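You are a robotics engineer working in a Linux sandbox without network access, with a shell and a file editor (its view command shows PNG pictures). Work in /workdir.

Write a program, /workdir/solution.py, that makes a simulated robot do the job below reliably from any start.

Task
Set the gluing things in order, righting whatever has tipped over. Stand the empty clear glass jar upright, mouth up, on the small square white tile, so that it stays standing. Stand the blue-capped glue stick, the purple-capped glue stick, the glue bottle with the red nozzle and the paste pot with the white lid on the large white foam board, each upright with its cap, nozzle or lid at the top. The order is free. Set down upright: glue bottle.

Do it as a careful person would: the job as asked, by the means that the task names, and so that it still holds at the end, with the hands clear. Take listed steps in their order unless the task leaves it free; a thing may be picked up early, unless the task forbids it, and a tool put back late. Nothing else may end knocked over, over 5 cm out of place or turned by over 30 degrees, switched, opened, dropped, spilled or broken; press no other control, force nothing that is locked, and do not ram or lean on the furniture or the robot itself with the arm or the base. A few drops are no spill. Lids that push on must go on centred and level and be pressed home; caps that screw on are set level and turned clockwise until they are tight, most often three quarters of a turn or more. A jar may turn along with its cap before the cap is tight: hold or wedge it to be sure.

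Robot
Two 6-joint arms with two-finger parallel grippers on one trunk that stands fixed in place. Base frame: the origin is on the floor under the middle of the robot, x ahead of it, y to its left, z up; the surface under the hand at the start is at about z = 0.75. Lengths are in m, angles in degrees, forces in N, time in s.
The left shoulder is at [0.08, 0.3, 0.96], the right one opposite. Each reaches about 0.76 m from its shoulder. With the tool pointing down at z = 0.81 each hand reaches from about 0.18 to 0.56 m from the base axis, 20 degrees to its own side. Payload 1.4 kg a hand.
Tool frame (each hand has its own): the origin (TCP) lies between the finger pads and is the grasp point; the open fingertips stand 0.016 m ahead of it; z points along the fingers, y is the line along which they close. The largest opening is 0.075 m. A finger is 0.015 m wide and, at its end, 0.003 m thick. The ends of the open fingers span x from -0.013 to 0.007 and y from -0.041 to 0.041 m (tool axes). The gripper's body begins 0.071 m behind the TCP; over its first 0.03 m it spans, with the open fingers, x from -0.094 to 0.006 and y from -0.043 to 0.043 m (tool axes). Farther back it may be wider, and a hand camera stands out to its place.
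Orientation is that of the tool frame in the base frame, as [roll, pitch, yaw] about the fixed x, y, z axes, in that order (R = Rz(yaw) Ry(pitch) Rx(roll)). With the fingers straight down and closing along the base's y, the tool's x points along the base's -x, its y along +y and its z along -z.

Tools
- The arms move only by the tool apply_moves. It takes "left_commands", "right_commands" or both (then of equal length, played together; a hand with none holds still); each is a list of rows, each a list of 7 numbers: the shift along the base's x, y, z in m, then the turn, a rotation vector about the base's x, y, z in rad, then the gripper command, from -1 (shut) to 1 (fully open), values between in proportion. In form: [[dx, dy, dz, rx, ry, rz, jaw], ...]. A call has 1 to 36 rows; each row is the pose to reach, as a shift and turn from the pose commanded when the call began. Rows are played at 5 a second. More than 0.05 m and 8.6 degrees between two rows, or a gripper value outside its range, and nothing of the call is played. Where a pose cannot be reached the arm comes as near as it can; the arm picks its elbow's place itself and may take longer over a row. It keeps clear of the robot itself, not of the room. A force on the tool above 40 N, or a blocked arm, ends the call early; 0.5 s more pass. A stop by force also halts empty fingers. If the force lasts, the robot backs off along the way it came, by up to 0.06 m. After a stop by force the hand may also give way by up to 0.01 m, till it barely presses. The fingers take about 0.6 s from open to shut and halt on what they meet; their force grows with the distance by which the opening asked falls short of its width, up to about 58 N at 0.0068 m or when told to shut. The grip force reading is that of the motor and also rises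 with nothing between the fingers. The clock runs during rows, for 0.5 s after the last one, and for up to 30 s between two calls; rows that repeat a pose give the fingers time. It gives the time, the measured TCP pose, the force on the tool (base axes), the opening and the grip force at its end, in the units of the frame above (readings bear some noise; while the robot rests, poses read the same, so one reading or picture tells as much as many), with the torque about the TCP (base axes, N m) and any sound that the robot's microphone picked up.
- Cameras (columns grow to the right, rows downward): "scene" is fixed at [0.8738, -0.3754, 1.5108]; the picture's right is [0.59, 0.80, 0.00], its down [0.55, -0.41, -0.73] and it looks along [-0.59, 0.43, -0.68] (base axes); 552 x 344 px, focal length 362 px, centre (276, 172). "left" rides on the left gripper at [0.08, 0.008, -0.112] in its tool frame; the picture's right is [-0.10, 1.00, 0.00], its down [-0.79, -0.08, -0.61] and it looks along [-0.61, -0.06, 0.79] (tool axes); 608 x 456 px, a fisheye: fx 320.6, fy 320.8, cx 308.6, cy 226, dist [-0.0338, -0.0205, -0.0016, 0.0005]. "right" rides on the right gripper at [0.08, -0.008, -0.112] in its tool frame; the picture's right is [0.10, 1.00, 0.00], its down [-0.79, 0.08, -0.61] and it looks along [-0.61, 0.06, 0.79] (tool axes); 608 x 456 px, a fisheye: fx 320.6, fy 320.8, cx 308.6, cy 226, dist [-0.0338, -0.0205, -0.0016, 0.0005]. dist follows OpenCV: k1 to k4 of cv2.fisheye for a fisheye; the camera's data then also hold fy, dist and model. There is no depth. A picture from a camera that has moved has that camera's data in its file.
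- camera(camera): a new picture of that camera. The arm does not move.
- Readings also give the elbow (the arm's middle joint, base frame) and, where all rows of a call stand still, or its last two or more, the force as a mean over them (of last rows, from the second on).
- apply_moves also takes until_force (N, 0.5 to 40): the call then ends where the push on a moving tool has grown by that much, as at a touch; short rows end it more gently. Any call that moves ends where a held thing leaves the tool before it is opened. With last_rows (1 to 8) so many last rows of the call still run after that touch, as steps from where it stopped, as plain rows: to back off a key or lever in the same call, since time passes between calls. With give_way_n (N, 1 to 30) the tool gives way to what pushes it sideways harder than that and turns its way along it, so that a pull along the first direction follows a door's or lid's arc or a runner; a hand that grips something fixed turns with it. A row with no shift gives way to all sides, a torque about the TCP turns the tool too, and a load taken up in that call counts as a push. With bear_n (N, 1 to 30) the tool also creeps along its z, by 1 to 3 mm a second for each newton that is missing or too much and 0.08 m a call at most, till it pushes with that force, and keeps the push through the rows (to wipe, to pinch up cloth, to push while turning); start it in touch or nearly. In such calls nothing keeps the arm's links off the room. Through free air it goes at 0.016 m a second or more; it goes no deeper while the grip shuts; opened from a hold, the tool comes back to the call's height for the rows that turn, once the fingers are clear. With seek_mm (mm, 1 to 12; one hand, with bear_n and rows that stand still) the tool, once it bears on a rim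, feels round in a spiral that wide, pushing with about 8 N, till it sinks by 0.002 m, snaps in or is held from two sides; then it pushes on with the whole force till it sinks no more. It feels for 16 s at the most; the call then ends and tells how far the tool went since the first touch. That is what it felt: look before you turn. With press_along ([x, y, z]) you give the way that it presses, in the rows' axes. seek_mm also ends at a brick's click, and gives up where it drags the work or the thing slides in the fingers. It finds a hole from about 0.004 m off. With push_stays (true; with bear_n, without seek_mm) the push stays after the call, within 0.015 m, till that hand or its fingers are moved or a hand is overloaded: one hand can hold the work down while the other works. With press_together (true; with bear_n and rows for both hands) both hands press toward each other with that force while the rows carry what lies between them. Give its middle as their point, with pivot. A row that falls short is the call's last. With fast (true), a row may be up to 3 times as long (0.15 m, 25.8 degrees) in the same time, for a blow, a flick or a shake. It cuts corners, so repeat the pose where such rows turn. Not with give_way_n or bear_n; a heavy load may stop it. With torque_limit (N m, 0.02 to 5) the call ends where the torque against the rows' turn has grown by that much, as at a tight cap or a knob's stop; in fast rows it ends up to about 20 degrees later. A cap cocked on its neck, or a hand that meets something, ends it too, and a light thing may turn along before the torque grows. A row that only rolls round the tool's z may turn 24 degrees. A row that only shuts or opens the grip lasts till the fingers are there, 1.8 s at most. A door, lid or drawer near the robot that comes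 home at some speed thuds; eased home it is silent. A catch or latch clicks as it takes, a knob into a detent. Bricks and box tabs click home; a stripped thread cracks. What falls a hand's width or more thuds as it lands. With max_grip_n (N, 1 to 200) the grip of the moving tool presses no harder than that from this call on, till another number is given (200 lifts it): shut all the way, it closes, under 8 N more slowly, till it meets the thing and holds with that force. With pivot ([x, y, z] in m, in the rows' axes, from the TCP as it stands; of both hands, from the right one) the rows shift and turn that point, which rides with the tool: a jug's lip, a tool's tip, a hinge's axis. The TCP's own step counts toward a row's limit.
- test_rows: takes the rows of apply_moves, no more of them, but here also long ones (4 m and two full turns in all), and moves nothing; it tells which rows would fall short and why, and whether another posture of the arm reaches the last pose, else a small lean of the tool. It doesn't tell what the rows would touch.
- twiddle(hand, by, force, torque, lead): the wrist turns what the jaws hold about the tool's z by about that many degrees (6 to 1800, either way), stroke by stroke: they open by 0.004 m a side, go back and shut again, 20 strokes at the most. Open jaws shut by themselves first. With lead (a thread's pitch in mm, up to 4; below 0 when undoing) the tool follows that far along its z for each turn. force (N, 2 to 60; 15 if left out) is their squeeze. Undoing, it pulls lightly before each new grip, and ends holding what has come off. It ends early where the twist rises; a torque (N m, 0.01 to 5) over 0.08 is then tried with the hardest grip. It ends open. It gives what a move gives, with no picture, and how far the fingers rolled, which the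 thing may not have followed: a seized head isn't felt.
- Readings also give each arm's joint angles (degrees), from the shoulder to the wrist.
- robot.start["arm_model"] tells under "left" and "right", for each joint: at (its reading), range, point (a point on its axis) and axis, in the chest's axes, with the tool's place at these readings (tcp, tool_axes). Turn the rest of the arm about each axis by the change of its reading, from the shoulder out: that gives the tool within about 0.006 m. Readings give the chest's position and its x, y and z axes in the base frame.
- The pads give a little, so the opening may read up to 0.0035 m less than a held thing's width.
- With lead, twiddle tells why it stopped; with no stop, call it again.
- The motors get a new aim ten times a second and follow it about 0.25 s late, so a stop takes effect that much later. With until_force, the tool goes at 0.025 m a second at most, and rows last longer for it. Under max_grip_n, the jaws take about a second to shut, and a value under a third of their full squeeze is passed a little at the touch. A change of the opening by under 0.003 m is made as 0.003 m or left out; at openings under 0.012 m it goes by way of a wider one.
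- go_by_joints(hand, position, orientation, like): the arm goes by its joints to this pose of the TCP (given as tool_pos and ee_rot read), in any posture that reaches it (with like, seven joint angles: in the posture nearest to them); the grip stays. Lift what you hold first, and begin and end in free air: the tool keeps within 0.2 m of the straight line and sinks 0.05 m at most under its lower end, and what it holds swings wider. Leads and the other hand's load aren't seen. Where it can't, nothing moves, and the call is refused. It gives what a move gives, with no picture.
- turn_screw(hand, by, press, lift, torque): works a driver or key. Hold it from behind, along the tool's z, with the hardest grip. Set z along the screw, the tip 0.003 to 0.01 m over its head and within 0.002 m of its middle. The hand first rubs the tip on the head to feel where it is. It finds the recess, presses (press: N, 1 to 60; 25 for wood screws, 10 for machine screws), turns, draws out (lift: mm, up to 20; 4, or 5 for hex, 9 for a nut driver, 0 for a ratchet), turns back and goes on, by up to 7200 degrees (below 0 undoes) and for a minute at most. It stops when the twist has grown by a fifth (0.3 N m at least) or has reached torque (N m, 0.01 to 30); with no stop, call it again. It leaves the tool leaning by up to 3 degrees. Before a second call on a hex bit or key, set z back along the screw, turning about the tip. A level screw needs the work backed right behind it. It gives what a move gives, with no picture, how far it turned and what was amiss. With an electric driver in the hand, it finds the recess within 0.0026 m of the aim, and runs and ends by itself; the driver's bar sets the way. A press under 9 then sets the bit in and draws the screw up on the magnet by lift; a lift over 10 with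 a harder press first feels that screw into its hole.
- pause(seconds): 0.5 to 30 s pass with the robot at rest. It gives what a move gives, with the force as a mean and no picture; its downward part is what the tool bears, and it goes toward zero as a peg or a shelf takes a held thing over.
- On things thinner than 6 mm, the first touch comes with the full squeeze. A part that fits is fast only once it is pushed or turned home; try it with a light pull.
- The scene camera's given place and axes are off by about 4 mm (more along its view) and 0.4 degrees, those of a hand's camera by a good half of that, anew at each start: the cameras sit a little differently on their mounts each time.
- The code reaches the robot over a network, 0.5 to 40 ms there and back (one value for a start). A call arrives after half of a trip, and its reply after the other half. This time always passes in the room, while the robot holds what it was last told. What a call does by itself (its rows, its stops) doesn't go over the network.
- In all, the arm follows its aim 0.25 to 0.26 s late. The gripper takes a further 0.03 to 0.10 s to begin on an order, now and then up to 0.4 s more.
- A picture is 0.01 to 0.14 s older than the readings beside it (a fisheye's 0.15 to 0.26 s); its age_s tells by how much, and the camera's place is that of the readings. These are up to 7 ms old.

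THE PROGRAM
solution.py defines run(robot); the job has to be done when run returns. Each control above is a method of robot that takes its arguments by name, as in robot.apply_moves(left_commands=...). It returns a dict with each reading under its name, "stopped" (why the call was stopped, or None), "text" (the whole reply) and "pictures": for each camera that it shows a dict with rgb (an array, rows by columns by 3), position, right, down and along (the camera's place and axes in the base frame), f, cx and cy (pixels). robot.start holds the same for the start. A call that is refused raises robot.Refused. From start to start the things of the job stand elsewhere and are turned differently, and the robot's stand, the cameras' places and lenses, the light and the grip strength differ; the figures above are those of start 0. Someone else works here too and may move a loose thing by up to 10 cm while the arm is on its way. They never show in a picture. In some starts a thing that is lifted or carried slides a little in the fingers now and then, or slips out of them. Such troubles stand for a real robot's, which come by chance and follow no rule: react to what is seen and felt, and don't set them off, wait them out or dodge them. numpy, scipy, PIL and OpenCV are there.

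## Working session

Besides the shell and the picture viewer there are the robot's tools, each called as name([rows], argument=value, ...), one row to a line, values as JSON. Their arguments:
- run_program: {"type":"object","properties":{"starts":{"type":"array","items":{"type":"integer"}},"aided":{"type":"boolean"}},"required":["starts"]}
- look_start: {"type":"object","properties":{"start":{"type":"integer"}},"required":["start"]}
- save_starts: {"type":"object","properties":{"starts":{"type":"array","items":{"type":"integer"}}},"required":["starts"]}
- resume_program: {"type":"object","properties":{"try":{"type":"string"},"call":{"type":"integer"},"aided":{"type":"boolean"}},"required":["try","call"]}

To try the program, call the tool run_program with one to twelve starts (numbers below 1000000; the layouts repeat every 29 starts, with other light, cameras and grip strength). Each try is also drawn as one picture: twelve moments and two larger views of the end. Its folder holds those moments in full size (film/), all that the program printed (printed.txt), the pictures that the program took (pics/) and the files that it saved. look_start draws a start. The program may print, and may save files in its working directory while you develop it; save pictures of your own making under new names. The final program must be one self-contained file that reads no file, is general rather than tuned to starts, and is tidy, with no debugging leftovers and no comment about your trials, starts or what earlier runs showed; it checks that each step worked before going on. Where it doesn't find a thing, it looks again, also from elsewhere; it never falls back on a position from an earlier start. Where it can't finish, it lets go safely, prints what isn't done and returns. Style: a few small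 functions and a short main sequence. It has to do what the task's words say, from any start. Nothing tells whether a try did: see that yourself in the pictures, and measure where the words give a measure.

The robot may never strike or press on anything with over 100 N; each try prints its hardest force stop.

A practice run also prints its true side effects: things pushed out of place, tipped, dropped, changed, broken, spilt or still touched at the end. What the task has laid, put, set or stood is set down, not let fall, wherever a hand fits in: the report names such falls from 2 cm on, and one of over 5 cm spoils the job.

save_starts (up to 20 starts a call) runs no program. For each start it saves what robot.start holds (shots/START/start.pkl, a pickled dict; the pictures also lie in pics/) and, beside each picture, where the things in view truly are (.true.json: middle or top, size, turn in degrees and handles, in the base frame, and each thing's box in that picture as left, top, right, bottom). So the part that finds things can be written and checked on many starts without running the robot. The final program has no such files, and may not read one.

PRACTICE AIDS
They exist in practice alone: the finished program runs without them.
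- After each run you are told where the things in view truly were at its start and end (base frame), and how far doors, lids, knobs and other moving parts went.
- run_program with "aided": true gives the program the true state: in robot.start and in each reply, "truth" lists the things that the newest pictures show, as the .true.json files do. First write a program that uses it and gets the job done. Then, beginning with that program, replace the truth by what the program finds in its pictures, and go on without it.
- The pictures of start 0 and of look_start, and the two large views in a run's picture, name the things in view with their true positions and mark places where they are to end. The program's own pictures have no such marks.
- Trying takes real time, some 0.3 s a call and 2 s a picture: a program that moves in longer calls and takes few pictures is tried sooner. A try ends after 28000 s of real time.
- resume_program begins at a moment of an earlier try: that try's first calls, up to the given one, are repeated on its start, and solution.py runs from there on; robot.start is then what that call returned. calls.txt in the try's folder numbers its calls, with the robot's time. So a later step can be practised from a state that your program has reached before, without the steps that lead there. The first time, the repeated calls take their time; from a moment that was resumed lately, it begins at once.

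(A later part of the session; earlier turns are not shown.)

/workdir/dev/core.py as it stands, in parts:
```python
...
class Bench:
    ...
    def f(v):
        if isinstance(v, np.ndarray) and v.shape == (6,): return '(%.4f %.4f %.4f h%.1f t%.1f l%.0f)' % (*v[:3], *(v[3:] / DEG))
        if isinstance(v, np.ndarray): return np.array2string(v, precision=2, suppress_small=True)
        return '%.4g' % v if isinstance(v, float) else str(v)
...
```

View /workdir/view/seq74.png

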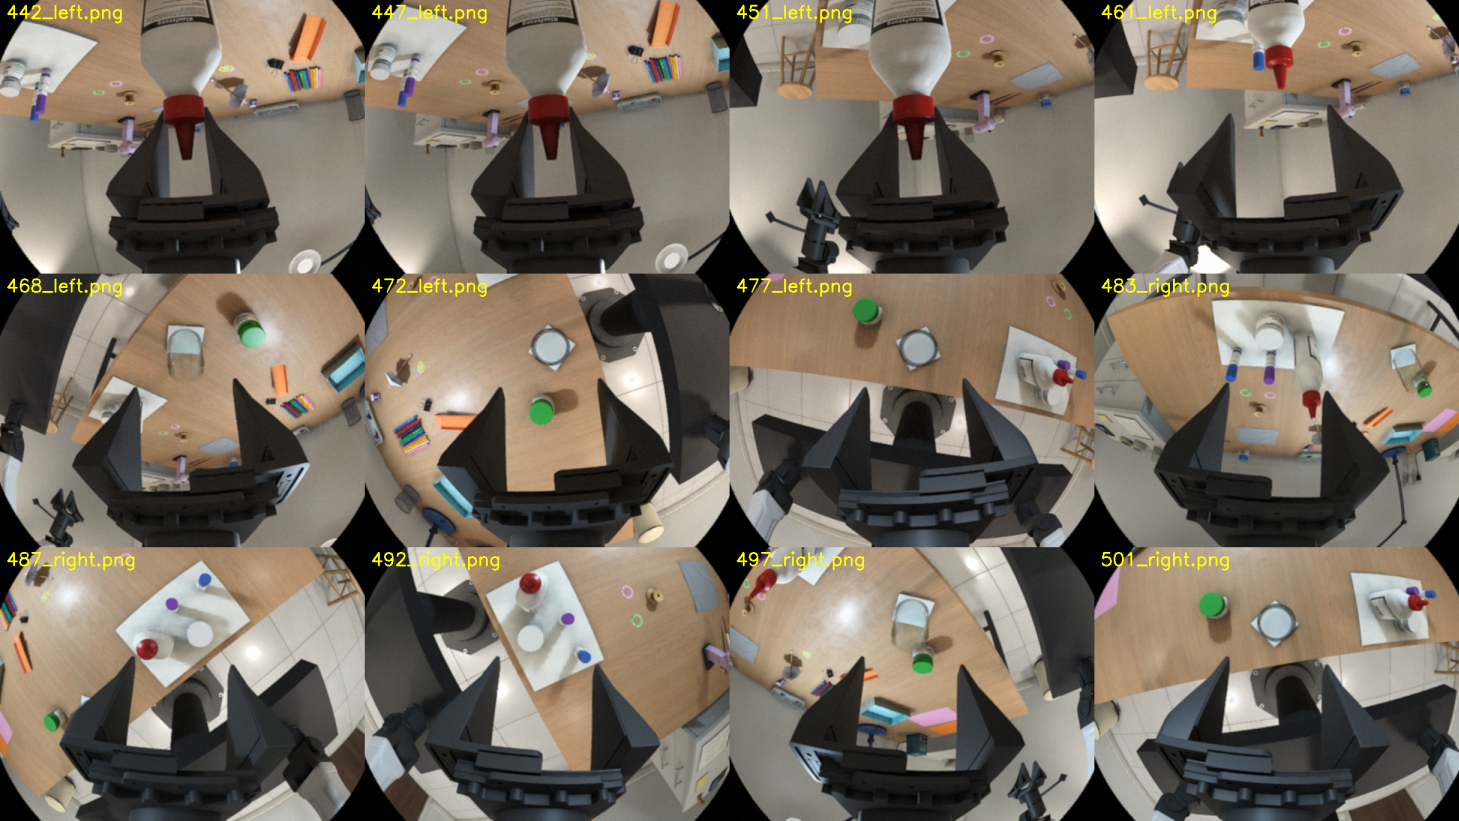

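View /workdir/view/seq84.png

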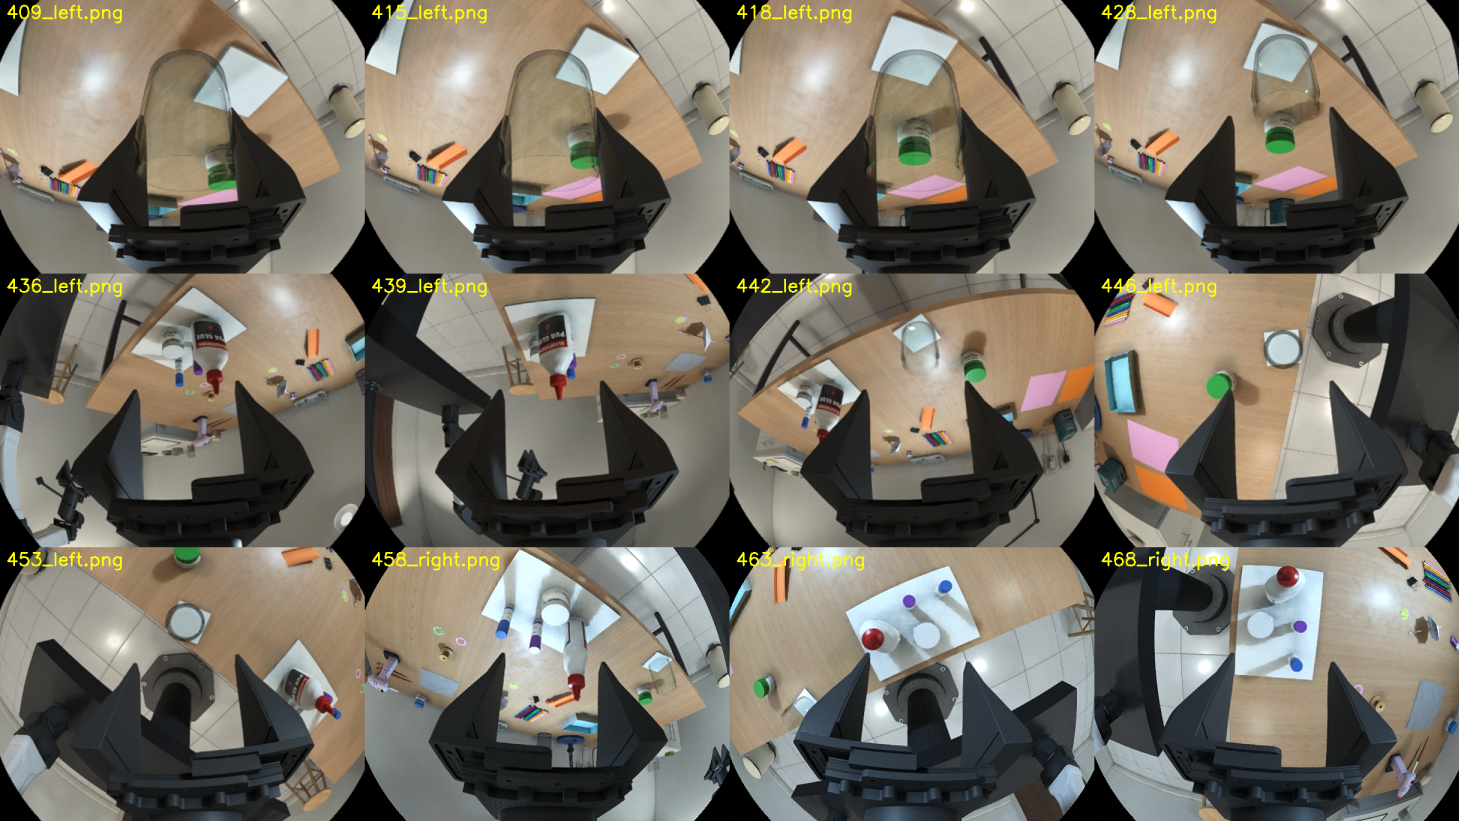

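```bash
cd /workdir/dev; cat > /tmp/z.py <<'E'
import cv2,numpy as np
def c(f,u,v,r):
    im=cv2.copyMakeBorder(cv2.imread(f),150,150,150,150,0)[v+150-r:v+150+r,u+150-r:u+150+r]
    return cv2.resize(im[::-1,::-1],(400,400),interpolation=cv2.INTER_CUBIC)
R='/workdir/runs/'
import glob
print([f.split('/')[-1] for f in sorted(glob.glob(R+'032_start74/pics/*.png'),key=lambda f:int(f.split('/')[-1].split('_')[0]))])
t=[c(R+'032_start74/pics/468_left.png',308,132,65),c(R+'032_start74/pics/497_right.png',303,120,65),c(R+'033_start84/pics/428_left.png',320,115,105),c(R+'033_start84/pics/442_left.png',318,118,65)]
cv2.imwrite('/workdir/view/z.png',np.hstack(t))
E
python /tmp/z.py; python rep.py 032_start74 | tail -20; python rep.py 033_start84 | tail -20
```

```text
['000_scene.png', '000_left.png', '000_right.png', '008_scene.png', '014_left.png', '017_left.png', '021_left.png', '025_left.png', '031_left.png', '038_right.png', '043_right.png', '051_right.png', '057_right.png', '062_right.png', '068_right.png', '070_right.png', '078_right.png', '081_right.png', '089_right.png', '093_right.png', '098_right.png', '111_right.png', '115_right.png', '117_right.png', '121_right.png', '124_right.png', '128_right.png', '132_right.png', '137_right.png', '151_right.png', '154_right.png', '156_right.png', '160_right.png', '163_right.png', '166_right.png', '170_right.png', '176_right.png', '188_right.png', '192_left.png', '195_left.png', '201_left.png', '206_left.png', '212_left.png', '221_scene.png', '224_left.png', '227_left.png', '232_right.png', '235_right.png', '238_right.png', '244_left.png', '246_left.png', '253_left.png', '257_left.png', '260_left.png', '269_scene.png', '272_left.png', '275_left.png', '280_right.png', '283_right.png', '287_right.png', '293_left.png', '295_left.png',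 '298_left.png', '302_left.png', '305_left.png', '309_left.png', '315_left.png', '318_left.png', '334_left.png', '337_left.png', '339_left.png', '343_left.png', '349_left.png', '352_left.png', '357_left.png', '361_left.png', '366_left.png', '378_scene.png', '381_left.png', '385_left.png', '391_left.png', '395_left.png', '397_left.png', '400_left.png', '403_left.png', '406_left.png', '410_left.png', '415_left.png', '427_left.png', '430_left.png', '432_left.png', '436_left.png', '439_left.png', '442_left.png', '447_left.png', '451_left.png', '461_left.png', '465_scene.png', '468_left.png', '472_left.png', '477_left.png', '483_right.png', '487_right.png', '492_right.png', '497_right.png', '501_right.png']Traceback (most recent call last):
  File "/workdir/dev/rep.py", line 4, in <module>
    T=[l.rstrip().split(' ',1) for l in open(d+'/trace.txt')]; T=[(int(a[0]),a[1]) for a in T if a[0].isdigit() and len(a)>1]
                                        ~~~~^^^^^^^^^^^^^^^^
FileNotFoundError: [Errno 2] No such file or directory: '/workdir/runs/032_start74/trace.txt'
Traceback (most recent call last):
  File "/workdir/dev/rep.py", line 4, in <module>
    T=[l.rstrip().split(' ',1) for l in open(d+'/trace.txt')]; T=[(int(a[0]),a[1]) for a in T if a[0].isdigit() and len(a)>1]
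                                        ~~~~^^^^^^^^^^^^^^^^
FileNotFoundError: [Errno 2] No such file or directory: '/workdir/runs/033_start84/trace.txt'
```

View /workdir/view/z.png

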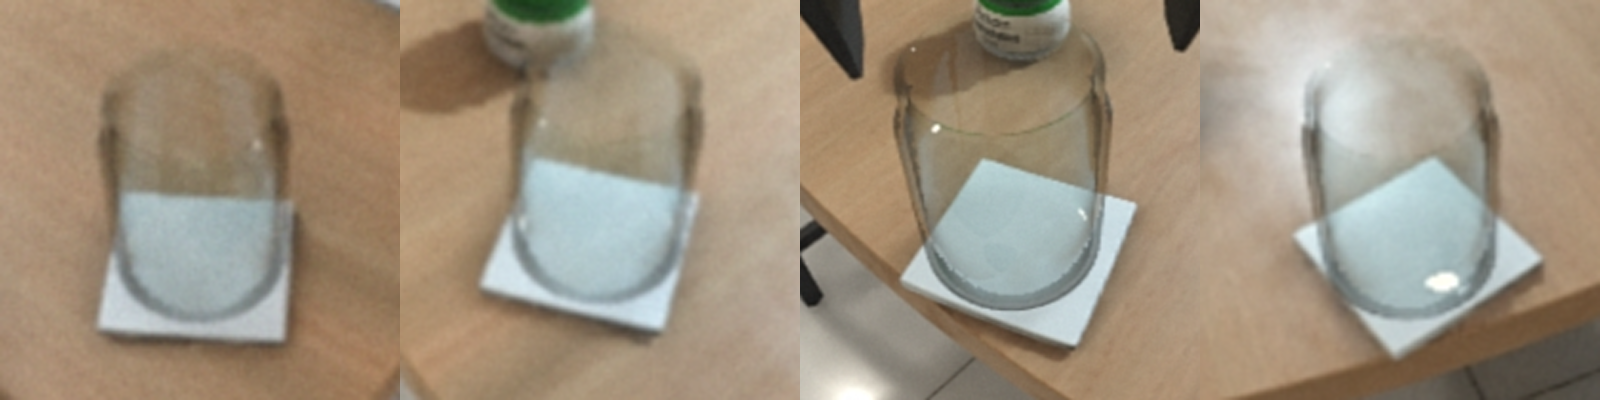

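```bash
cd /workdir/dev; cat p3_plan.py
```

```text
# ---------------------------------------------------------------- planning

CELL = 0.01
CORNER = np.array([-0.1, -0.9])
CELLS = CORNER + CELL * grid(np.arange(120), np.arange(180)).reshape(120, 180, 2)
HOVER = 0.075       # how far the hand stands back from a thing before and after holding it
LIFT = 0.04         # how high a thing is carried
BLOCKED = 1000      # costs from here on mean that a pose can't be had


class World:
    """What is known of the table: the things' poses, and how high it is elsewhere."""

    def __init__(self):
        self.things = {}
        self.bare = np.zeros(CELLS.shape[:2], bool)
        self.relief = np.full(CELLS.shape[:2], 0.93)

    def height(self, points):
        cell = np.round((points[..., :2] - CORNER) / CELL).astype(int).clip(0, np.array(self.relief.shape) - 1)
        return self.relief[cell[..., 0], cell[..., 1]]

    def depth_on(self, support, points):
        """How far inside a support's edge points lie."""
        part, pose = SHAPES[support][0], self.things[support]
        local = (points[..., :2] - pose[:2]) @ frame(pose)[:2, :2]
        return (part.foot * np.array([part.flat, 1]) - abs(local)).min(-1)

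    def floor(self, points):
        """The height of the table or support under points."""
        level = np.full(points.shape[:-1], TABLE)
        for support in SUPPORTS:
            if support in self.things:
                level[self.depth_on(support, points) > 0] = TABLE + SHAPES[support][0].high
        return level

    def at_rest(self, name, pose):
        """About where a thing comes to rest that is let go at a pose: on an end or on its side, whichever is nearer."""
        rest = np.r_[pose[:4], np.round(pose[4] / (np.pi / 2)) * np.pi / 2, 0]
        return shifted(rest, up=self.floor(pose[:3]) - to_world(rest, skin(name))[:, 2].min())

    def distances(self, points, ignore):
        """Signed distances from points to the nearest thing."""
        nearest = np.ones(points.shape[:-1])
        for name, pose in self.things.items():
            if name not in (ignore, *SUPPORTS):
                nearest = np.minimum(nearest, distance_to(name, pose, points))
        return nearest

    def gaps(self, points, radii, ignore=None):
        """Free space from balls to the ground, the robot's trunk and the things."""
        x, y, z = np.moveaxis(points, -1, 0)
        beam, pole = np.hypot((x - 0.16).clip(0), (z - 0.865).clip(0)), np.hypot(x + 0.065, y) - 0.05
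        return np.min([z - self.height(points) + 0.005, beam, pole, self.distances(points, ignore)], axis=0) - radii


def awkwardness(gap, slack=1.0):
    """The cost of a pose with this much free space and this far from the joints' limits."""
    lack = (0.005 - gap).clip(0) / 0.02 + np.maximum(5 * DEG - slack, 0) / (20 * DEG)
    cost = 6 * np.exp(-gap.clip(0) / 0.01) + 2 * np.exp(-np.maximum(slack, 0) / (12 * DEG))
    return cost + BLOCKED * ((lack > 0) + lack)


def pose_cost(world, arm, poses, load=None):
    """Awkwardness of poses of a hand that is empty, or takes, holds or leaves a load."""
    width, costs = JOBS[load].upright[0].width if load else WIDEST, []
    for some in batches(poses.reshape(-1, 6)):
        slack = linkage(arm.sign, some[:, :3] + arm.datum, frame(some), arm.offsets)[2]
        gap = np.zeros_like(slack)
        gap[slack > 0] = world.gaps(*arm_balls(arm.sign, some[slack > 0], width), load).min(-1)
        costs.append(awkwardness(gap, slack))
    return np.concatenate(costs).reshape(poses.shape[:-1])


def route(world, arm, goal, load=None):
    """Poses along a short, roomy curve to a goal. The hand's load, if any, stays low and over free ground."""
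    held = load and (to_world(world.things[load], skin(load)) - arm.pose[:3]) @ frame(arm.pose)

    def costs(poses):
        cost = 1 + pose_cost(world, arm, poses, load)
        if load:
            points = to_world(poses, held)
            cost += awkwardness(world.gaps(points, 0, load).min(-1))
            cost += 100 * abs(points[..., 2].min(-1) - TABLE - LIFT) + 5 * (world.height(points) > TABLE + 0.01).any(-1)
        return cost

    u = np.linspace(0, 1, 40)[:, None]
    bezier = np.array([1, 3, 3, 1]) * u ** np.arange(4) * (1 - u) ** np.arange(3, -1, -1)
    spread = np.array([0.1, 0.1, 0.03, 0.4, 0.05, 0.05] if load else [0.1, 0.1, 0.12, 0.5, 0.4, 0.1])
    best = np.linspace(arm.pose, goal, 4)
    allowed = max(BLOCKED, 1.05 * costs(best[[0, 3]]).max())
    for attempt in range(25):
        knots = np.repeat(best[None], 40, 0)
        noise = RNG.normal(size=(39, 2, 6)) + RNG.normal(size=(39, 1, 6))
        knots[1:, 1:3] += RNG.random((39, 1, 1)) ** 2 * spread * noise
        knots[1:, 1:3, 2] = np.maximum(knots[1:, 1:3, 2], best[[0, 3], 2].min())
        ways = bezier @ knots
        cost = costs(ways[:, 1:])
        choice = (cost * (stride(np.diff(ways, axis=1)) + 0.001)).sum(-1).argmin()
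        best = knots[choice]
        if attempt >= 4 and cost[choice].max() < allowed:
            return ways[choice]
        if attempt == 10:
            spread[2] = 0.12
    raise Trouble("found no clear way")


def travel(world, arm, goal):
    """Take an empty hand to a pose, if need be by way of one from which it can turn freely."""
    try:
        arm.follow(route(world, arm, goal), 0.15)
    except Trouble:
        for pose in np.array([0.4, 0.25 * arm.sign, 1.0, 0, 155 * DEG, 0]), goal:
            arm.follow(route(world, arm, pose), 0.15)


TILTS = np.arange(0, 360, 5) * DEG      # the hand's tilt against that of the thing it holds
HEADINGS = np.arange(-165, 166, 15) * DEG


def alike(name, pose):
    """The poses, alike to the eye, in which a hand of the same heading and lean can hold a thing."""
    if not is_lying(pose) and name != "bottle":
        return poses_at(pose[:3], HEADINGS, pose[4])
    leans = 0.0 if name == "bottle" else np.arange(-40, 41, 5) * DEG
    return np.vstack([poses_at(pose[:3], wrap(pose[3] + half * np.pi), pose[4] * (-1) ** half, leans)
                      for half in (0, 1)])


def hand_for(poses, tilt, grip):
    """The hand's poses for holding a thing at poses."""
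    hand = shifted(poses, grip.height)
    hand[..., 4] = (hand[..., 4] + tilt) % (2 * np.pi)
    return shifted(hand, -grip.depth)


def hold_costs(world, arms, name, poses, grip):
    """Cost of taking or leaving a thing at each of the poses, by arm and tilt: [pose, arm, tilt]."""
    hands = hand_for(np.repeat(poses[:, None], len(TILTS), 1), TILTS, grip)
    pitch = np.pi - hands[..., 4]
    fits = (pitch > -45 * DEG) & (pitch < 75 * DEG) & (abs(hands[..., 3]) < 170 * DEG)
    palm = to_world(hand_for(np.zeros((len(TILTS), 6)), TILTS, grip), PALM[:, :3])
    fits &= (distance_to(name, np.zeros(6), palm) - PALM[:, 3]).min(-1) > 0.004
    costs = np.full((len(poses), len(arms), len(TILTS)), np.inf)
    for i, arm in enumerate(arms):
        stages = np.stack([shifted(hands[fits], *step) for step in [(0, LIFT), *grid(np.linspace(0, -HOVER, 4), 0)]])
        cost = pose_cost(world, arm, stages, name)
        cost = cost.max(0) + 0.5 * cost.mean(0)
        costs[:, i][fits] = cost + 0.8 * (pitch[fits] - 20 * DEG) ** 2
    return costs


def roominess_cost(world, name, poses):
    """Cost of the room that a thing itself has at poses."""
    points = to_world(poses, skin(name))
    points[..., 2] = points[..., 2].clip(TABLE + 0.02)
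    gap = world.gaps(points, 0, name).min(-1)
    return awkwardness(gap - 0.004)


def goal_poses(world, name):
    """Upright poses on a thing's support, and their costs: least near its own spot, with room and a free way in."""
    job = JOBS[name]
    support, part = world.things[job.support].copy(), SHAPES[job.support][0]
    support[3] = wrap(2 * support[3]) / 2
    spots = np.zeros((1, 2))
    if job.support == "board":
        spots = np.vstack([job.spot, grid([-0.04, 0, 0.04], np.linspace(-0.075, 0.075, 5))])
    places = to_world(support, np.c_[spots, np.full(len(spots), part.high)])
    ways_in = LIFT * UP + np.linspace(places, places + 0.12 * unit(world.things[name][:3] - places), 8)
    barred = world.distances(ways_in, name).min(0) < SHAPES[name][-1].foot
    poses, costs = poses_at(places, HEADINGS), 15 * np.linalg.norm(spots - job.spot, axis=1) + 2 * barred
    return poses, np.repeat(costs, len(HEADINGS)) + roominess_cost(world, name, poses)


def resting_poses(world, name):
    """Poses on the bare table, clear of everything, in which a thing can wait for a new grip."""
    pose = world.things[name]
    places = grid(np.arange(0.25, 0.6, 0.03), np.arange(-0.6, 0.6, 0.03), TABLE, HEADINGS[::2], 0, 0)
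    if not is_upright(pose):
        places[:, 2] += lying_height(name)
        places = shifted(np.vstack([places + [0, 0, 0, 0, turn, 0] for turn in (np.pi / 2, -np.pi / 2)]), -0.04)
    away = np.linalg.norm(places[:, :2] - pose[:2], axis=1)
    points = to_world(places, skin(name) * [1.8, 1.8, 1])
    bare = (world.height(points) < TABLE + 0.001).all(-1) & (away < 0.4)
    places, away = places[bare], away[bare]
    surroundings = world.height(shifted(places, 0.044)[:, None, :3] + grid(*[np.linspace(-0.1, 0.1, 7)] * 2, 0))
    return places, 4 * away + 10 * (surroundings > TABLE + 0.01).mean(-1) + roominess_cost(world, name, places)


Plan = namedtuple("Plan", "cost name arm grip tilt source target final")


def plan_move(world, arms, name, away_from=None):
    """The best way to take a thing to its goal or, where one grip can't do that, part of the way.

    With `away_from`, the thing is only set aside, to make room at that other thing.
    """
    source = alike(name, world.things[name])
    grips = JOBS[name].lying if is_lying(source[0]) else JOBS[name].upright
    goals, goal_cost = goal_poses(world, name)
    leave = hold_costs(world, arms, name, goals, grips[0]) + goal_cost[:, None, None]

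    def best(grip, targets, costs, final):
        take = hold_costs(world, arms, name, source, grip)
        total = take.min(0) + costs + 3 * grips.index(grip)
        target, arm, tilt = np.unravel_index(total.argmin(), total.shape)
        start = (take[:, arm, tilt] + 0.3 * abs(source[:, 3] - targets[target, 3])).argmin()
        pose = np.r_[source[start, :4], targets[target, 4] + wrap(source[start, 4] - targets[target, 4]), source[start, 5]]
        return Plan(total.min(), name, arms[arm], grip, TILTS[tilt], pose, targets[target], final)

    plans = [best(grips[0], goals, leave + (np.inf if away_from else 0), True)]
    if plans[0].cost > 12:
        rests, rest_cost = resting_poses(world, name)
        if away_from:
            rest_cost += BLOCKED * (np.linalg.norm(rests[:, :3] - middle(world.things[away_from]), axis=1) < 0.2)
        at_rest = hold_costs(world, arms, name, rests, grips[0])
        rest_cost += 4 + (at_rest + leave.min(0)).min((1, 2))
        fair = rest_cost < BLOCKED
        rests, rest_cost = rests[fair], rest_cost[fair]
        for grip in grips:
            if len(rests) and plans[-1].cost > 12:
                costs = at_rest[fair] if grip is grips[0] else hold_costs(world, arms, name, rests, grip)
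                plans.append(best(grip, rests, costs + rest_cost[:, None, None], False))
    return min(plans, key=lambda plan: plan.cost)


def moves(world, arms, names):
    """Plans for these things in turn, each followed by plans that set aside the finished things close to it."""
    for name in names:
        yield plan_move(world, arms, name)
        apart = {other: distance_to(other, world.things[other], middle(world.things[name]))
                 for other in JOBS if other in world.things and other not in names}
        for other in sorted(apart, key=apart.get):
            if apart[other] < 0.11:
                yield plan_move(world, arms, other, away_from=name)


def next_move(world, arms, names):
    """The first of the moves for these things that a hand can make, or else the least cramped one."""
    cramped = []
    for plan in moves(world, arms, names):
        if plan.cost < BLOCKED:
            return plan
        cramped.append(plan)
    return min(cramped, key=lambda plan: plan.cost)


def lookouts(world, arm, point, count):
    """Up to `count` unlike hand poses from which the camera sees a point clear of the fingers."""
    choices = grid([0.25, 0.3, 0.36, 0.44, 0.52], HEADINGS, np.pi - np.arange(-20, 41, 10) * DEG)
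    poses = np.c_[np.tile(point, (len(choices), 1)), choices[:, 1:], np.zeros(len(choices))]
    sight = choices[:, :1] * [-np.sin(20 * DEG), 0, np.cos(20 * DEG)] + CAMERA
    poses[:, :3] = to_world(poses, -sight[:, None])[:, 0]
    cost, chosen = pose_cost(world, arm, shifted(poses, up=-0.015)) + 5 * choices[:, 0], []
    cost += pose_cost(world, arm, poses) + 0.5 * abs(poses[:, 4] - np.pi)
    while len(chosen) < count and cost.min() < BLOCKED:
        chosen.append(poses[cost.argmin()])
        apart = np.linalg.norm((poses - chosen[-1]) * [6, 6, 6, 1, 1.5, 0], axis=1)
        cost = cost + 4 * np.exp(-apart ** 2)
    return chosen
```

```bash
cd /workdir/dev; cat p4_find.py; cat tpivot.py; cat bare.py
```

```text
# ---------------------------------------------------------------- finding things

def stripe(views, name, poses):
    """For each pose, how much darker than its borders the views show the near side of a thing's stripe."""
    around = ring(SHAPES[name][-1], 0, np.linspace(0, 2 * np.pi, 12, endpoint=False)) * [1, 1, 0]
    rings = np.stack([to_world(poses, around + (STRIPES[name] + z) * UP) for z in (-0.008, 0, 0.008)])
    outward, total, shown = unit(around) @ frame(poses).swapaxes(1, 2), 0, 0.5
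    for view in views:
        below, on, above = view.sample("detail", rings)
        contrast = (below + above) / 4 - on / 2
        weights = dot(unit(view.eye - rings[1]), outward).clip(0) ** 2 * np.isfinite(contrast)
        total, shown = total + dot(np.nan_to_num(contrast), weights), shown + weights.sum(-1)
    return total / shown


def likeness(views, name, poses, blur=0.0, unseen=0.0, on_wood=False):
    """For each pose, the share of a thing's outline that the views show, if its edges may lie `blur` off.

    What is hidden is left out, or else counts as much as `unseen`. With `on_wood`, only edges against wood count.
    """
    totals, shown = {}, {}
    for view in views:
        for part in SHAPES[name]:
            points, outward, lengths = outline(part, poses, view.eye, 16 if blur else 48)
            pixel = np.linalg.norm(points - view.eye, axis=-1) / view.focal[0]
            step = outward * np.minimum(blur + 2.5 * pixel, 0.9 * part.foot)[..., None]
            inside, outside = view.sample(part.colour, np.stack([points - step, points + step]))
            contrast = ((inside - outside) * np.sign(lengths) / 0.3).clip(-1, 1)
            if on_wood:
                contrast = np.minimum(contrast, ramp(view.sample("solid", points + step), 0.8, 0.4))
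            weights = abs(lengths) / pixel * (unseen > 0 or view.shows(part.colour, points))
            totals[part.colour] = totals.get(part.colour, 0) + dot(np.nan_to_num(contrast, nan=unseen), weights)
            shown[part.colour] = shown.get(part.colour, 0) + weights.sum(-1)
    if "lid" in totals:     # where its top doesn't show, the pot's sides have to tell
        totals["lid"] += 14 * totals["solid"] / (shown["solid"] + 20)
    scores = [totals[colour] / (shown[colour] + 20) for colour in totals]
    return (2 * scores[0] + scores[-1]) / 3 + (0.3 * stripe(views, name, poses) if name in STRIPES else 0)


def refit(views, name, guess, reaches=(8, 4, 2), spread=PLACE_SPREAD):
    """Fit a pose to the edges near it; `spread` tells how far each of its numbers may be off.

    Each part may swell or shrink by a pixel or two, as blurred edges do.
    """
    x = expected = np.r_[guess, np.zeros(4)]
    for reach in reaches:
        found = [(view, find_edges(view, name, x[:6], reach)) for view in views]
        for _ in range(4):
            rows = np.vstack([edge_equations(view, edges, x[:6], reach, x[6:]) for view, edges in found])
            x = x + newton_step(rows[:, 6:-1], rows[:, -1], x - expected, np.r_[spread, np.ones(4)])
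    return x[:6]


def mouth_evidence(views, pose):
    """How much more glass the views show through the foot of a lying jar than through its mouth."""
    disc, evidence = grid([-1, 0, 1], [-2, -1, 0, 1, 2], 0) * [0.014, 0.009, 0], 0
    for view in views:
        ends = view.sample("glass", np.stack([to_world(shifted(pose, z), disc) for z in (0, length_of("jar"))]))
        shown = np.isfinite(ends).mean(1).min()
        if shown:
            aslant = abs(np.sin(2 * np.arccos(unit(pose[:3] - view.eye) @ frame(pose)[:, 2])))
            evidence += shown * aslant * np.subtract(*np.nanmedian(ends, 1))
    return evidence


def right_way_round(views, name, pose):
    """A pose, turned end for end if a lying jar's mouth or a standing pot's neck is not where it should be."""
    evidence = 0
    if name == "jar" and is_lying(pose):
        evidence = mouth_evidence(views, pose)
    elif name == "paste pot" and is_upright(pose):
        evidence = stripe(views, name, shifted(pose, 0.002)[None])[0]
    trace("mouth", evidence)
    if evidence > -0.1:
        return pose
    return np.r_[shifted(pose, length_of(name))[:4], wrap(pose[4] + np.pi), pose[5]]


def features(name, pose, eye):
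    """Points at which a thing keeps its looks whatever lies behind it: its near side or, of glass, the outline."""
    points, angles = [], np.linspace(0, 2 * np.pi, 48, endpoint=False)
    for part in SHAPES[name]:
        if part.colour == "glass":
            edge, outward, lengths = outline(part, pose[None], eye, 128)
            points += [(edge + outward * offset)[lengths != 0] for offset in np.linspace(-0.004, 0.003, 10)]
        else:
            rings = np.linspace(ring(part, 0, angles), ring(part, 1, angles), int((part.high - part.low) * 500) + 1)
            points.append(to_world(pose, rings[dot((eye - pose[:3]) @ frame(pose) - rings, rings * [1, 1, 0]) > 0]))
    return np.vstack(points)


def slide(name, pose, before, after, favour):
    """How far a held thing, at a pose in one view, has sunk in the fingers by the next, and how well that fits.

    That it has stayed in place counts more by `favour`.
    """
    points, drops = features(name, pose, before.eye), np.arange(36) / 1000
    then = before.covering({}).sample("detail", points)
    points = after.eye + (points[np.isfinite(then)] - before.eye) @ before.axes @ after.axes.T
    now = after.covering({}).sample("detail", points - drops[:, None, None] * UP)
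    match = unit(np.nan_to_num(now)) @ unit(then[np.isfinite(then)]) + favour * (drops == 0)
    trace("slide", name, drops[match.argmax()] * 1e3, match.max(), match[0] - favour, match[5:].max())
    return drops[match.argmax()], match.max()


def within_reach(points):
    return (points[..., 0] > 0.15) & (np.hypot(points[..., 0] - 0.06, abs(points[..., 1]) - 0.3) < 0.71)


def candidates(world, views, name, centre, radius, lying):
    """Poses round a centre that put a thing's most telling part where its colour shows."""
    part = SHAPES[name][-1]._replace(colour="print") if name == "paste pot" else SHAPES[name][0]
    step, halfway = np.clip(0.3 * part.foot, 0.005, 0.02), (part.low + part.high) / 2
    offsets = np.arange(-radius, radius, step)
    places = grid(centre[0] + offsets, centre[1] + offsets, TABLE)
    places = places[(np.linalg.norm(places[:, :2] - centre[:2], axis=1) < radius) & within_reach(places)]
    if name not in SUPPORTS:
        places[:, 2] = world.floor(places)
    elif name == "tile" and "board" in world.things:
        places = places[world.depth_on("board", places) < -0.02]
    places[:, 2] += lying_height(name) if lying else halfway
    around = grid([-1, 0, 1], [-1, 0, 1], 0) * 0.4 * part.foot
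    colour = np.array([view.sample(part.colour, places[:, None] + around) for view in views])
    colour = np.nansum(colour, (0, 2)) / (np.isfinite(colour).sum((0, 2)) + 4)
    turns = 360 if lying else {"board": 180, "bottle": 180, "tile": 90}.get(name, 1)
    places = places[np.argsort(-colour)[:150 if part.colour in HUES else 1000 if turns > 1 else 3000]]
    return shifted(poses_at(places, np.arange(0, turns, 15) * DEG, lying * np.pi / 2), -halfway), step


def search(world, views, name, near=False, favour=0.0, **scoring):
    """The pose, upright or lying, in which the views show a thing best, and its likeness.

    A known pose counts more by `favour`. With `near`, only its surroundings are searched.
    """
    views = [view.covering(world.things, but=name) for view in views]
    centre, radius = (middle(world.things[name]), 0.22) if near else (np.array([0.4, 0.0]), 0.6)
    found = [refit(views, name, world.things[name], (14, 7, 3))] if name in world.things else []
    for lying in (0,) if name in SUPPORTS else (0, 1):
        poses, step = candidates(world, views, name, centre, radius, lying)
        scores = np.concatenate([likeness(views, name, some, 0.7 * step, **scoring) for some in batches(poses)])
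        for _ in range(4):
            best = poses[scores.argmax()]
            found.append(refit(views, name, best))
            apart = np.linalg.norm(to_world(poses, skin(name)[::16]) - to_world(best, skin(name)[::16]), axis=-1)
            scores[apart.max(-1) < 0.03] = -np.inf
    found = np.array(found)
    inside_another = world.distances(to_world(found, skin(name)), name).min(-1) < -0.012
    scores = likeness(views, name, found, **scoring) - 0.25 * inside_another
    scores[0] += favour * (name in world.things)
    trace("search", name, near, scores.argmax(), found[scores.argmax()], scores)
    return found[scores.argmax()], scores.max()


def spot_board(views):
    """The board's pose in whichever single view shows the most of it."""
    found, scores = zip(*(search(World(), [view], "board", unseen=0.2, on_wood=True) for view in views))
    return found[np.argmax(scores)]


def map_table(world, views):
    """Mark where the views show bare wood or a support; anything else may be clutter."""
    points = np.dstack([CELLS, np.full(CELLS.shape[:2], TABLE)])
    clutter = np.array([view.covering({}).sample("solid", points) for view in views])
    world.bare |= (clutter < 0.4).sum(0) > 0.3 * np.isfinite(clutter).sum(0)
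    for name, pose in world.things.items():
        outside = -world.depth_on(name, points) if name in SUPPORTS else distance_to(name, pose, points) - 0.025
        world.bare |= outside < 0.015
    clear = cv2.erode(world.bare.astype(np.uint8), np.ones((3, 3)))
    world.relief = np.where(clear, world.floor(points), TABLE + 0.025)


"""match of held things over (turn, drop) in logged stages -> /tmp/piv/RUN.pkl"""
from sets import *
import replay,re
run=sys.argv[1]; lines=open('/workdir/runs/%s/trace.txt'%run).read().split('\n'); S=[]
for a,c in zip(lines,lines[1:]):
    m=re.match(r'(\d+) slide (.*?) (\S+) (\S+) (\S+) (\S+)$',a); h=re.match(r'\d+ held .*?\((.*)\) (\S+)',c)
    if m and h:
        P=np.array([float(x.lstrip('htl')) for x in h[1].split()])*[1,1,1,DEG,DEG,DEG]; P[2]+=float(m[3])/1000; S.append((int(m[1]),m[2],P,float(m[3]),float(m[4])))
L=Log(run); cams=[i for i,e in enumerate(L.log) if e[0]=='camera']; prev=dict(zip(cams[1:],cams))
need={i for s in S for i in (s[0],prev[s[0]])}; replay.WANT=lambda i:i in need
L,b,views=surveyed(run); V={v.i:v for v in views}; out=[]
turns=np.arange(-60,61,2)*DEG; drops=np.arange(36)/1000
def truetilt(v,name):
    key={'jar':'rinsing jar','bottle':'white glue bottle','paste pot':'paste pot'}.get(name)
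    t=[t for t in v.truth or [] if t['name']==key and 'tilt' in t]; return t[0]['tilt'] if t else np.nan
for i,name,P,drop,match in S:
    if name!='jar' and not is_lying(P) and i%3: continue
    v0,v1=V[prev[i]],V[i]
    for v in v0,v1: v.place(np.zeros(6)); v.covering({})
    v1.arm.tool=v1.tool; hand=v1.arm.pose
    pts=features(name,P,v1.eye); then=v0.sample('detail',v0.eye+(pts-v1.eye)@v1.axes@v0.axes.T); ok=np.isfinite(then); own=(pts[ok]-P[:3])@frame(P)
    M=np.array([unit(np.nan_to_num(v1.sample('detail',to_world(carried(P,hand,hand+[0,0,0,0,t,0]),own)-drops[:,None,None]*UP)))@unit(then[ok]) for t in turns])
    G=np.array([carried(P,hand,hand+[0,0,-dd,0,t,0]) for t in turns[::2] for dd in drops[::3]])
    K=likeness([v1.covering(b.things if 0 else {})],name,G,0.002,0.2).reshape(31,12)
    out.append(dict(K=K,run=run,i=i,name=name,M=M,drop=drop,match=match,tilt=abs(wrap(P[4]))/DEG,sign=np.sign(wrap(P[4])),true=truetilt(v1,name),dop=(L.log[i-1][2][v1.arm.side+'_opening']-L.log[prev[i]-1][2][v1.arm.side+'_opening'])*1e3))
pickle.dump(out,open('/tmp/piv/%s.pkl'%run,'wb'))
"""views from the pics of a run without log.pkl"""
from replay import *
class FakeRobot:
    def __init__(s,start): s.start=start
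def bare(run,start,count=11):
    st=load(start); b=Bench(FakeRobot(st)); mounts={}
    for a in b.arms:
        p=st['pictures'][a.side]; C=Rotation.from_matrix(np.array([p[k] for k in('right','down','along')]).T).as_matrix()
        mounts[a.side]=(a.tool[1].T@C,a.camera.copy())
        a.tool=a.as_read(np.array([0.28,0.56*a.sign,1.02,0.5*a.sign,155*DEG,0]))
    fs=sorted(glob.glob('/workdir/runs/%s/pics/*.png'%run),key=lambda f:int(os.path.basename(f).split('_')[0]))[3:3+count]
    views=[]
    for f in fs:
        p=json.load(open(f[:-3]+'json')); p['rgb']=cv2.imread(f)[:,:,::-1].copy(); cam=f[:-4].split('_')[-1]
        arm={'left':b.arms[0],'right':b.arms[1]}.get(cam)
        if arm:
            C=Rotation.from_matrix(np.array([p[k] for k in('right','down','along')]).T).as_matrix()
            A=C@mounts[cam][0].T; arm.tool=(np.array(p['position'])-A@mounts[cam][1],A)
        v=View(p,arm,b.arms); v.rgb=p['rgb']; views.append(v)
    return b,views
if __name__=='__main__':
    b,views=bare('025_start72',72,1)
    pose,score=search(b.world,views,'board',False,0.15)
    T=poses(truth(72)); v=views[0]
    print(T['board'],likeness([v],'board',refit([v],'board',T['board'])[None]))
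    img=draw(v,{'board':pose},(0,0,255)); img=draw(v,{'board':T['board']},img=img)
    w=np.dstack([(v.maps[3].astype(float)*255).clip(0,255)]*3).astype(np.uint8)
    cv2.imwrite('/workdir/view/s72b.png',cv2.resize(np.vstack([img,w]),None,fx=1.6,fy=1.6))
```

```bash
cd /workdir/dev; grep -n "JOBS = " -B8 -A22 p1_geometry.py; grep -n "def set_jaw" -A22 p1_geometry.py; ls ../runs | grep -E "start(60|84)$"; grep -n "jar" ../runs/024_start60/trace.txt | head -50
```

```text
47-}
48-SUPPORTS = ("board", "tile")
49-STRIPES = {"blue stick": 0.014, "purple stick": 0.014, "paste pot": 0.038}      # dark rings, by height
50-
51-# Where a thing goes, and how it may be gripped when upright and when lying. A grip tells the
52-# distance from the foot, how far the axis lies beyond the TCP, and the width between the fingers.
53-Grip = namedtuple("Grip", "height depth width leeway", defaults=[0.005])
54-Job = namedtuple("Job", "support spot upright lying")
55:JOBS = {
56-    "blue stick": Job("board", (0.035, -0.075), [Grip(0.043, 0, 0.020)], [Grip(0.045, 0.012, 0.020)]),
57-    "purple stick": Job("board", (0.035, -0.005), [Grip(0.043, 0, 0.020)], [Grip(0.045, 0.012, 0.020)]),
58-    "paste pot": Job("board", (-0.035, -0.01), [Grip(0.028, 0, 0.050)], [Grip(0.028, 0, 0.050)]),
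59-    "bottle": Job("board", (0.0, 0.07), [Grip(0.150, 0, 0.029)], [Grip(0.075, 0.006, 0.054, 0.016)]),
60-    "jar": Job("tile", (0, 0), [Grip(0.055, 0, 0.065)],
61-               [Grip(0.05, 0, 0.065), Grip(0.04, 0.008, 0.065), Grip(0.02, 0.005, 0.065)]),
62-}
63-
64-
65-def unit(v):
66-    return v / (np.linalg.norm(v, axis=-1, keepdims=True) + 1e-12)
67-
68-
69-def dot(a, b):
70-    return (a * b).sum(-1)
71-
72-
73-def wrap(angle):
74-    return (angle + np.pi) % (2 * np.pi) - np.pi
75-
76-
77-def grid(*values):
347:    def set_jaw(self, value, **options):
348-        self.jaw = value
349-        self.play(np.zeros((5, 6)), **options)
350-
351-    @property
352-    def holding(self):
353-        return self.jaw < 0 and self.opening > 0.008
354-
355-
024_start60
033_start84
15:46 search jar False 4 (0.5462 0.2507 0.7830 h1.4 t90.0 l-0) [0.35 0.16 0.25 0.14 0.73 0.58 0.38 0.26]
172:256 plan jar left 11.47 (0.5988 0.2523 0.7830 h1.5 t155.0 l0) (0.4574 0.3997 0.7830 h105.0 t155.0 l0)
173:259 search jar True 0 (0.5489 0.2524 0.7830 h2.3 t90.0 l0) [ 1.15  0.18 -0.    0.24  0.1   0.17  0.41  0.38  0.11]
174:261 sight jar (0.5488 0.2510 0.7830 h1.5 t90.0 l0) (0.5512 0.2533 0.7816 h1.7 t90.0 l-0) 0.7989
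177:265 sight jar (0.5512 0.2533 0.7830 h1.7 t90.0 l-0) (0.5483 0.2525 0.7832 h1.4 t90.0 l0) 0.7043
179:268 sight jar (0.5483 0.2525 0.7830 h1.4 t90.0 l0) (0.5485 0.2521 0.7834 h1.6 t90.0 l0) 0.4753
181:269 grip jar 0.0658
187:278 slide jar 0 0.7022 0.5022 0.1295
188:278 held jar (0.5471 0.2522 0.8228 h1.6 t90.3 l-0) 65.8
192:283 slide jar 0 0.7566 0.5566 0.09024
193:283 held jar (0.5480 0.2876 0.8225 h55.7 t89.1 l-2) 65.8
197:288 slide jar 0 0.5148 0.3148 0.08213
198:288 held jar (0.4706 0.3526 0.8224 h105.0 t90.1 l0) 65.8
204:297 sight jar (0.4704 0.3514 0.7830 h105.0 t90.0 l0) (0.4699 0.3569 0.7840 h105.1 t90.0 l-0) 0.8796
205:297 plan jar left 6.005 (0.4569 0.4051 0.7830 h105.1 t215.0 l0) (0.4581 0.1223 0.8060 h-60.0 t125.0 l0)
206:300 search jar True 0 (0.4693 0.3577 0.7830 h104.5 t90.0 l-0) [ 0.96  0.56  0.24  0.23 -0.29  0.15  0.42  0.29  0.5 ]
207:302 sight jar (0.4699 0.3569 0.7830 h105.1 t90.0 l0) (0.4692 0.3576 0.7787 h105.5 t90.0 l-0) 0.6594
209:305 sight jar (0.4692 0.3576 0.7830 h105.5 t90.0 l-0) (0.4684 0.3556 0.7785 h104.7 t90.0 l-0) 0.6325
212:309 sight jar (0.4684 0.3556 0.7830 h104.7 t90.0 l-0) (0.4694 0.3561 0.7765 h105.3 t90.0 l-0) 0.5909
214:310 grip jar 0.0646
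217:316 slide jar 0 0.2329 0.03287 0.06899
218:316 held jar (0.4690 0.3564 0.8222 h104.7 t89.8 l0) 64.6
221:320 slide jar 0 0.5231 0.3231 0.3286
222:320 held jar (0.3819 0.3324 0.8197 h64.6 t63.7 l-2) 64.6
225:324 slide jar 0 0.4284 0.2284 0.1853
226:324 held jar (0.3560 0.2689 0.8109 h23.8 t40.9 l-1) 64.6
230:329 slide jar 0 0.482 0.282 0.2109
231:329 held jar (0.3748 0.1900 0.8017 h-18.1 t23.1 l-1) 64.3
235:334 slide jar 0 0.4165 0.2165 0.1863
236:334 held jar (0.4595 0.1224 0.7948 h-60.1 t-0.2 l0) 64.3
244:344 sight jar (0.4581 0.1223 0.7560 h-60.0 t0.0 l0) (0.4480 0.1343 0.7580 h-60.0 t-0.0 l0) 0.2854
245:344 TROUBLE the jar has come down off its place
250:369 search jar True 5 (0.4674 0.1001 0.7890 h123.9 t90.0 l-0) [0.32 0.21 0.23 0.15 0.13 0.68 0.64 0.28 0.61]
252:369 plan jar left 3.897 (0.4395 0.1416 0.7890 h-56.1 t130.0 l0) (0.4585 0.1209 0.8060 h-135.0 t220.0 l0)
253:373 search jar True 0 (0.4662 0.1025 0.7890 h122.4 t90.0 l-0) [ 0.91  0.13  0.17  0.4   0.58  0.17 -0.25 -0.21  0.19]
254:375 sight jar (0.4674 0.1001 0.7890 h-56.1 t-90.0 l0) (0.4685 0.0997 0.7858 h-56.7 t-90.0 l-0) 0.5579
258:380 sight jar (0.4685 0.0997 0.7890 h-56.7 t-90.0 l-0) (0.4679 0.1001 0.7863 h-57.4 t-90.0 l-0) 0.7911
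260:383 sight jar (0.4679 0.1001 0.7890 h-57.4 t-90.0 l-0) (0.4682 0.1000 0.7864 h-57.5 t-90.0 l-0) 0.5691
262:384 grip jar 0.0658
267:392 slide jar 0 0.495 0.295 0.4516
268:392 held jar (0.4686 0.1003 0.8245 h-57.6 t-90.3 l0) 65.8
272:397 slide jar 0 0.6507 0.4507 0.06963
273:397 held jar (0.4616 0.1078 0.8171 h-84.8 t-62.4 l1) 65.8
276:401 slide jar 0 0.5972 0.3972 0.1886
277:401 held jar (0.4443 0.1148 0.8054 h-109.6 t-32.2 l1) 65.8
281:406 slide jar 0 0.3122 0.1122 0.2639
282:406 held jar (0.4578 0.1221 0.7956 h-135.2 t0.2 l-0) 65.8
291:417 sight jar (0.4585 0.1209 0.7560 h-135.0 t0.0 l0) (0.4623 0.1220 0.7558 h-135.0 t-0.0 l-0) 0.7009
306:455 search jar True 0 (0.4611 0.1210 0.7560 h-167.2 t-0.0 l-0) [ 0.76  0.63 -0.16  0.16  0.09 -0.03  0.19  0.11  0.21]
```

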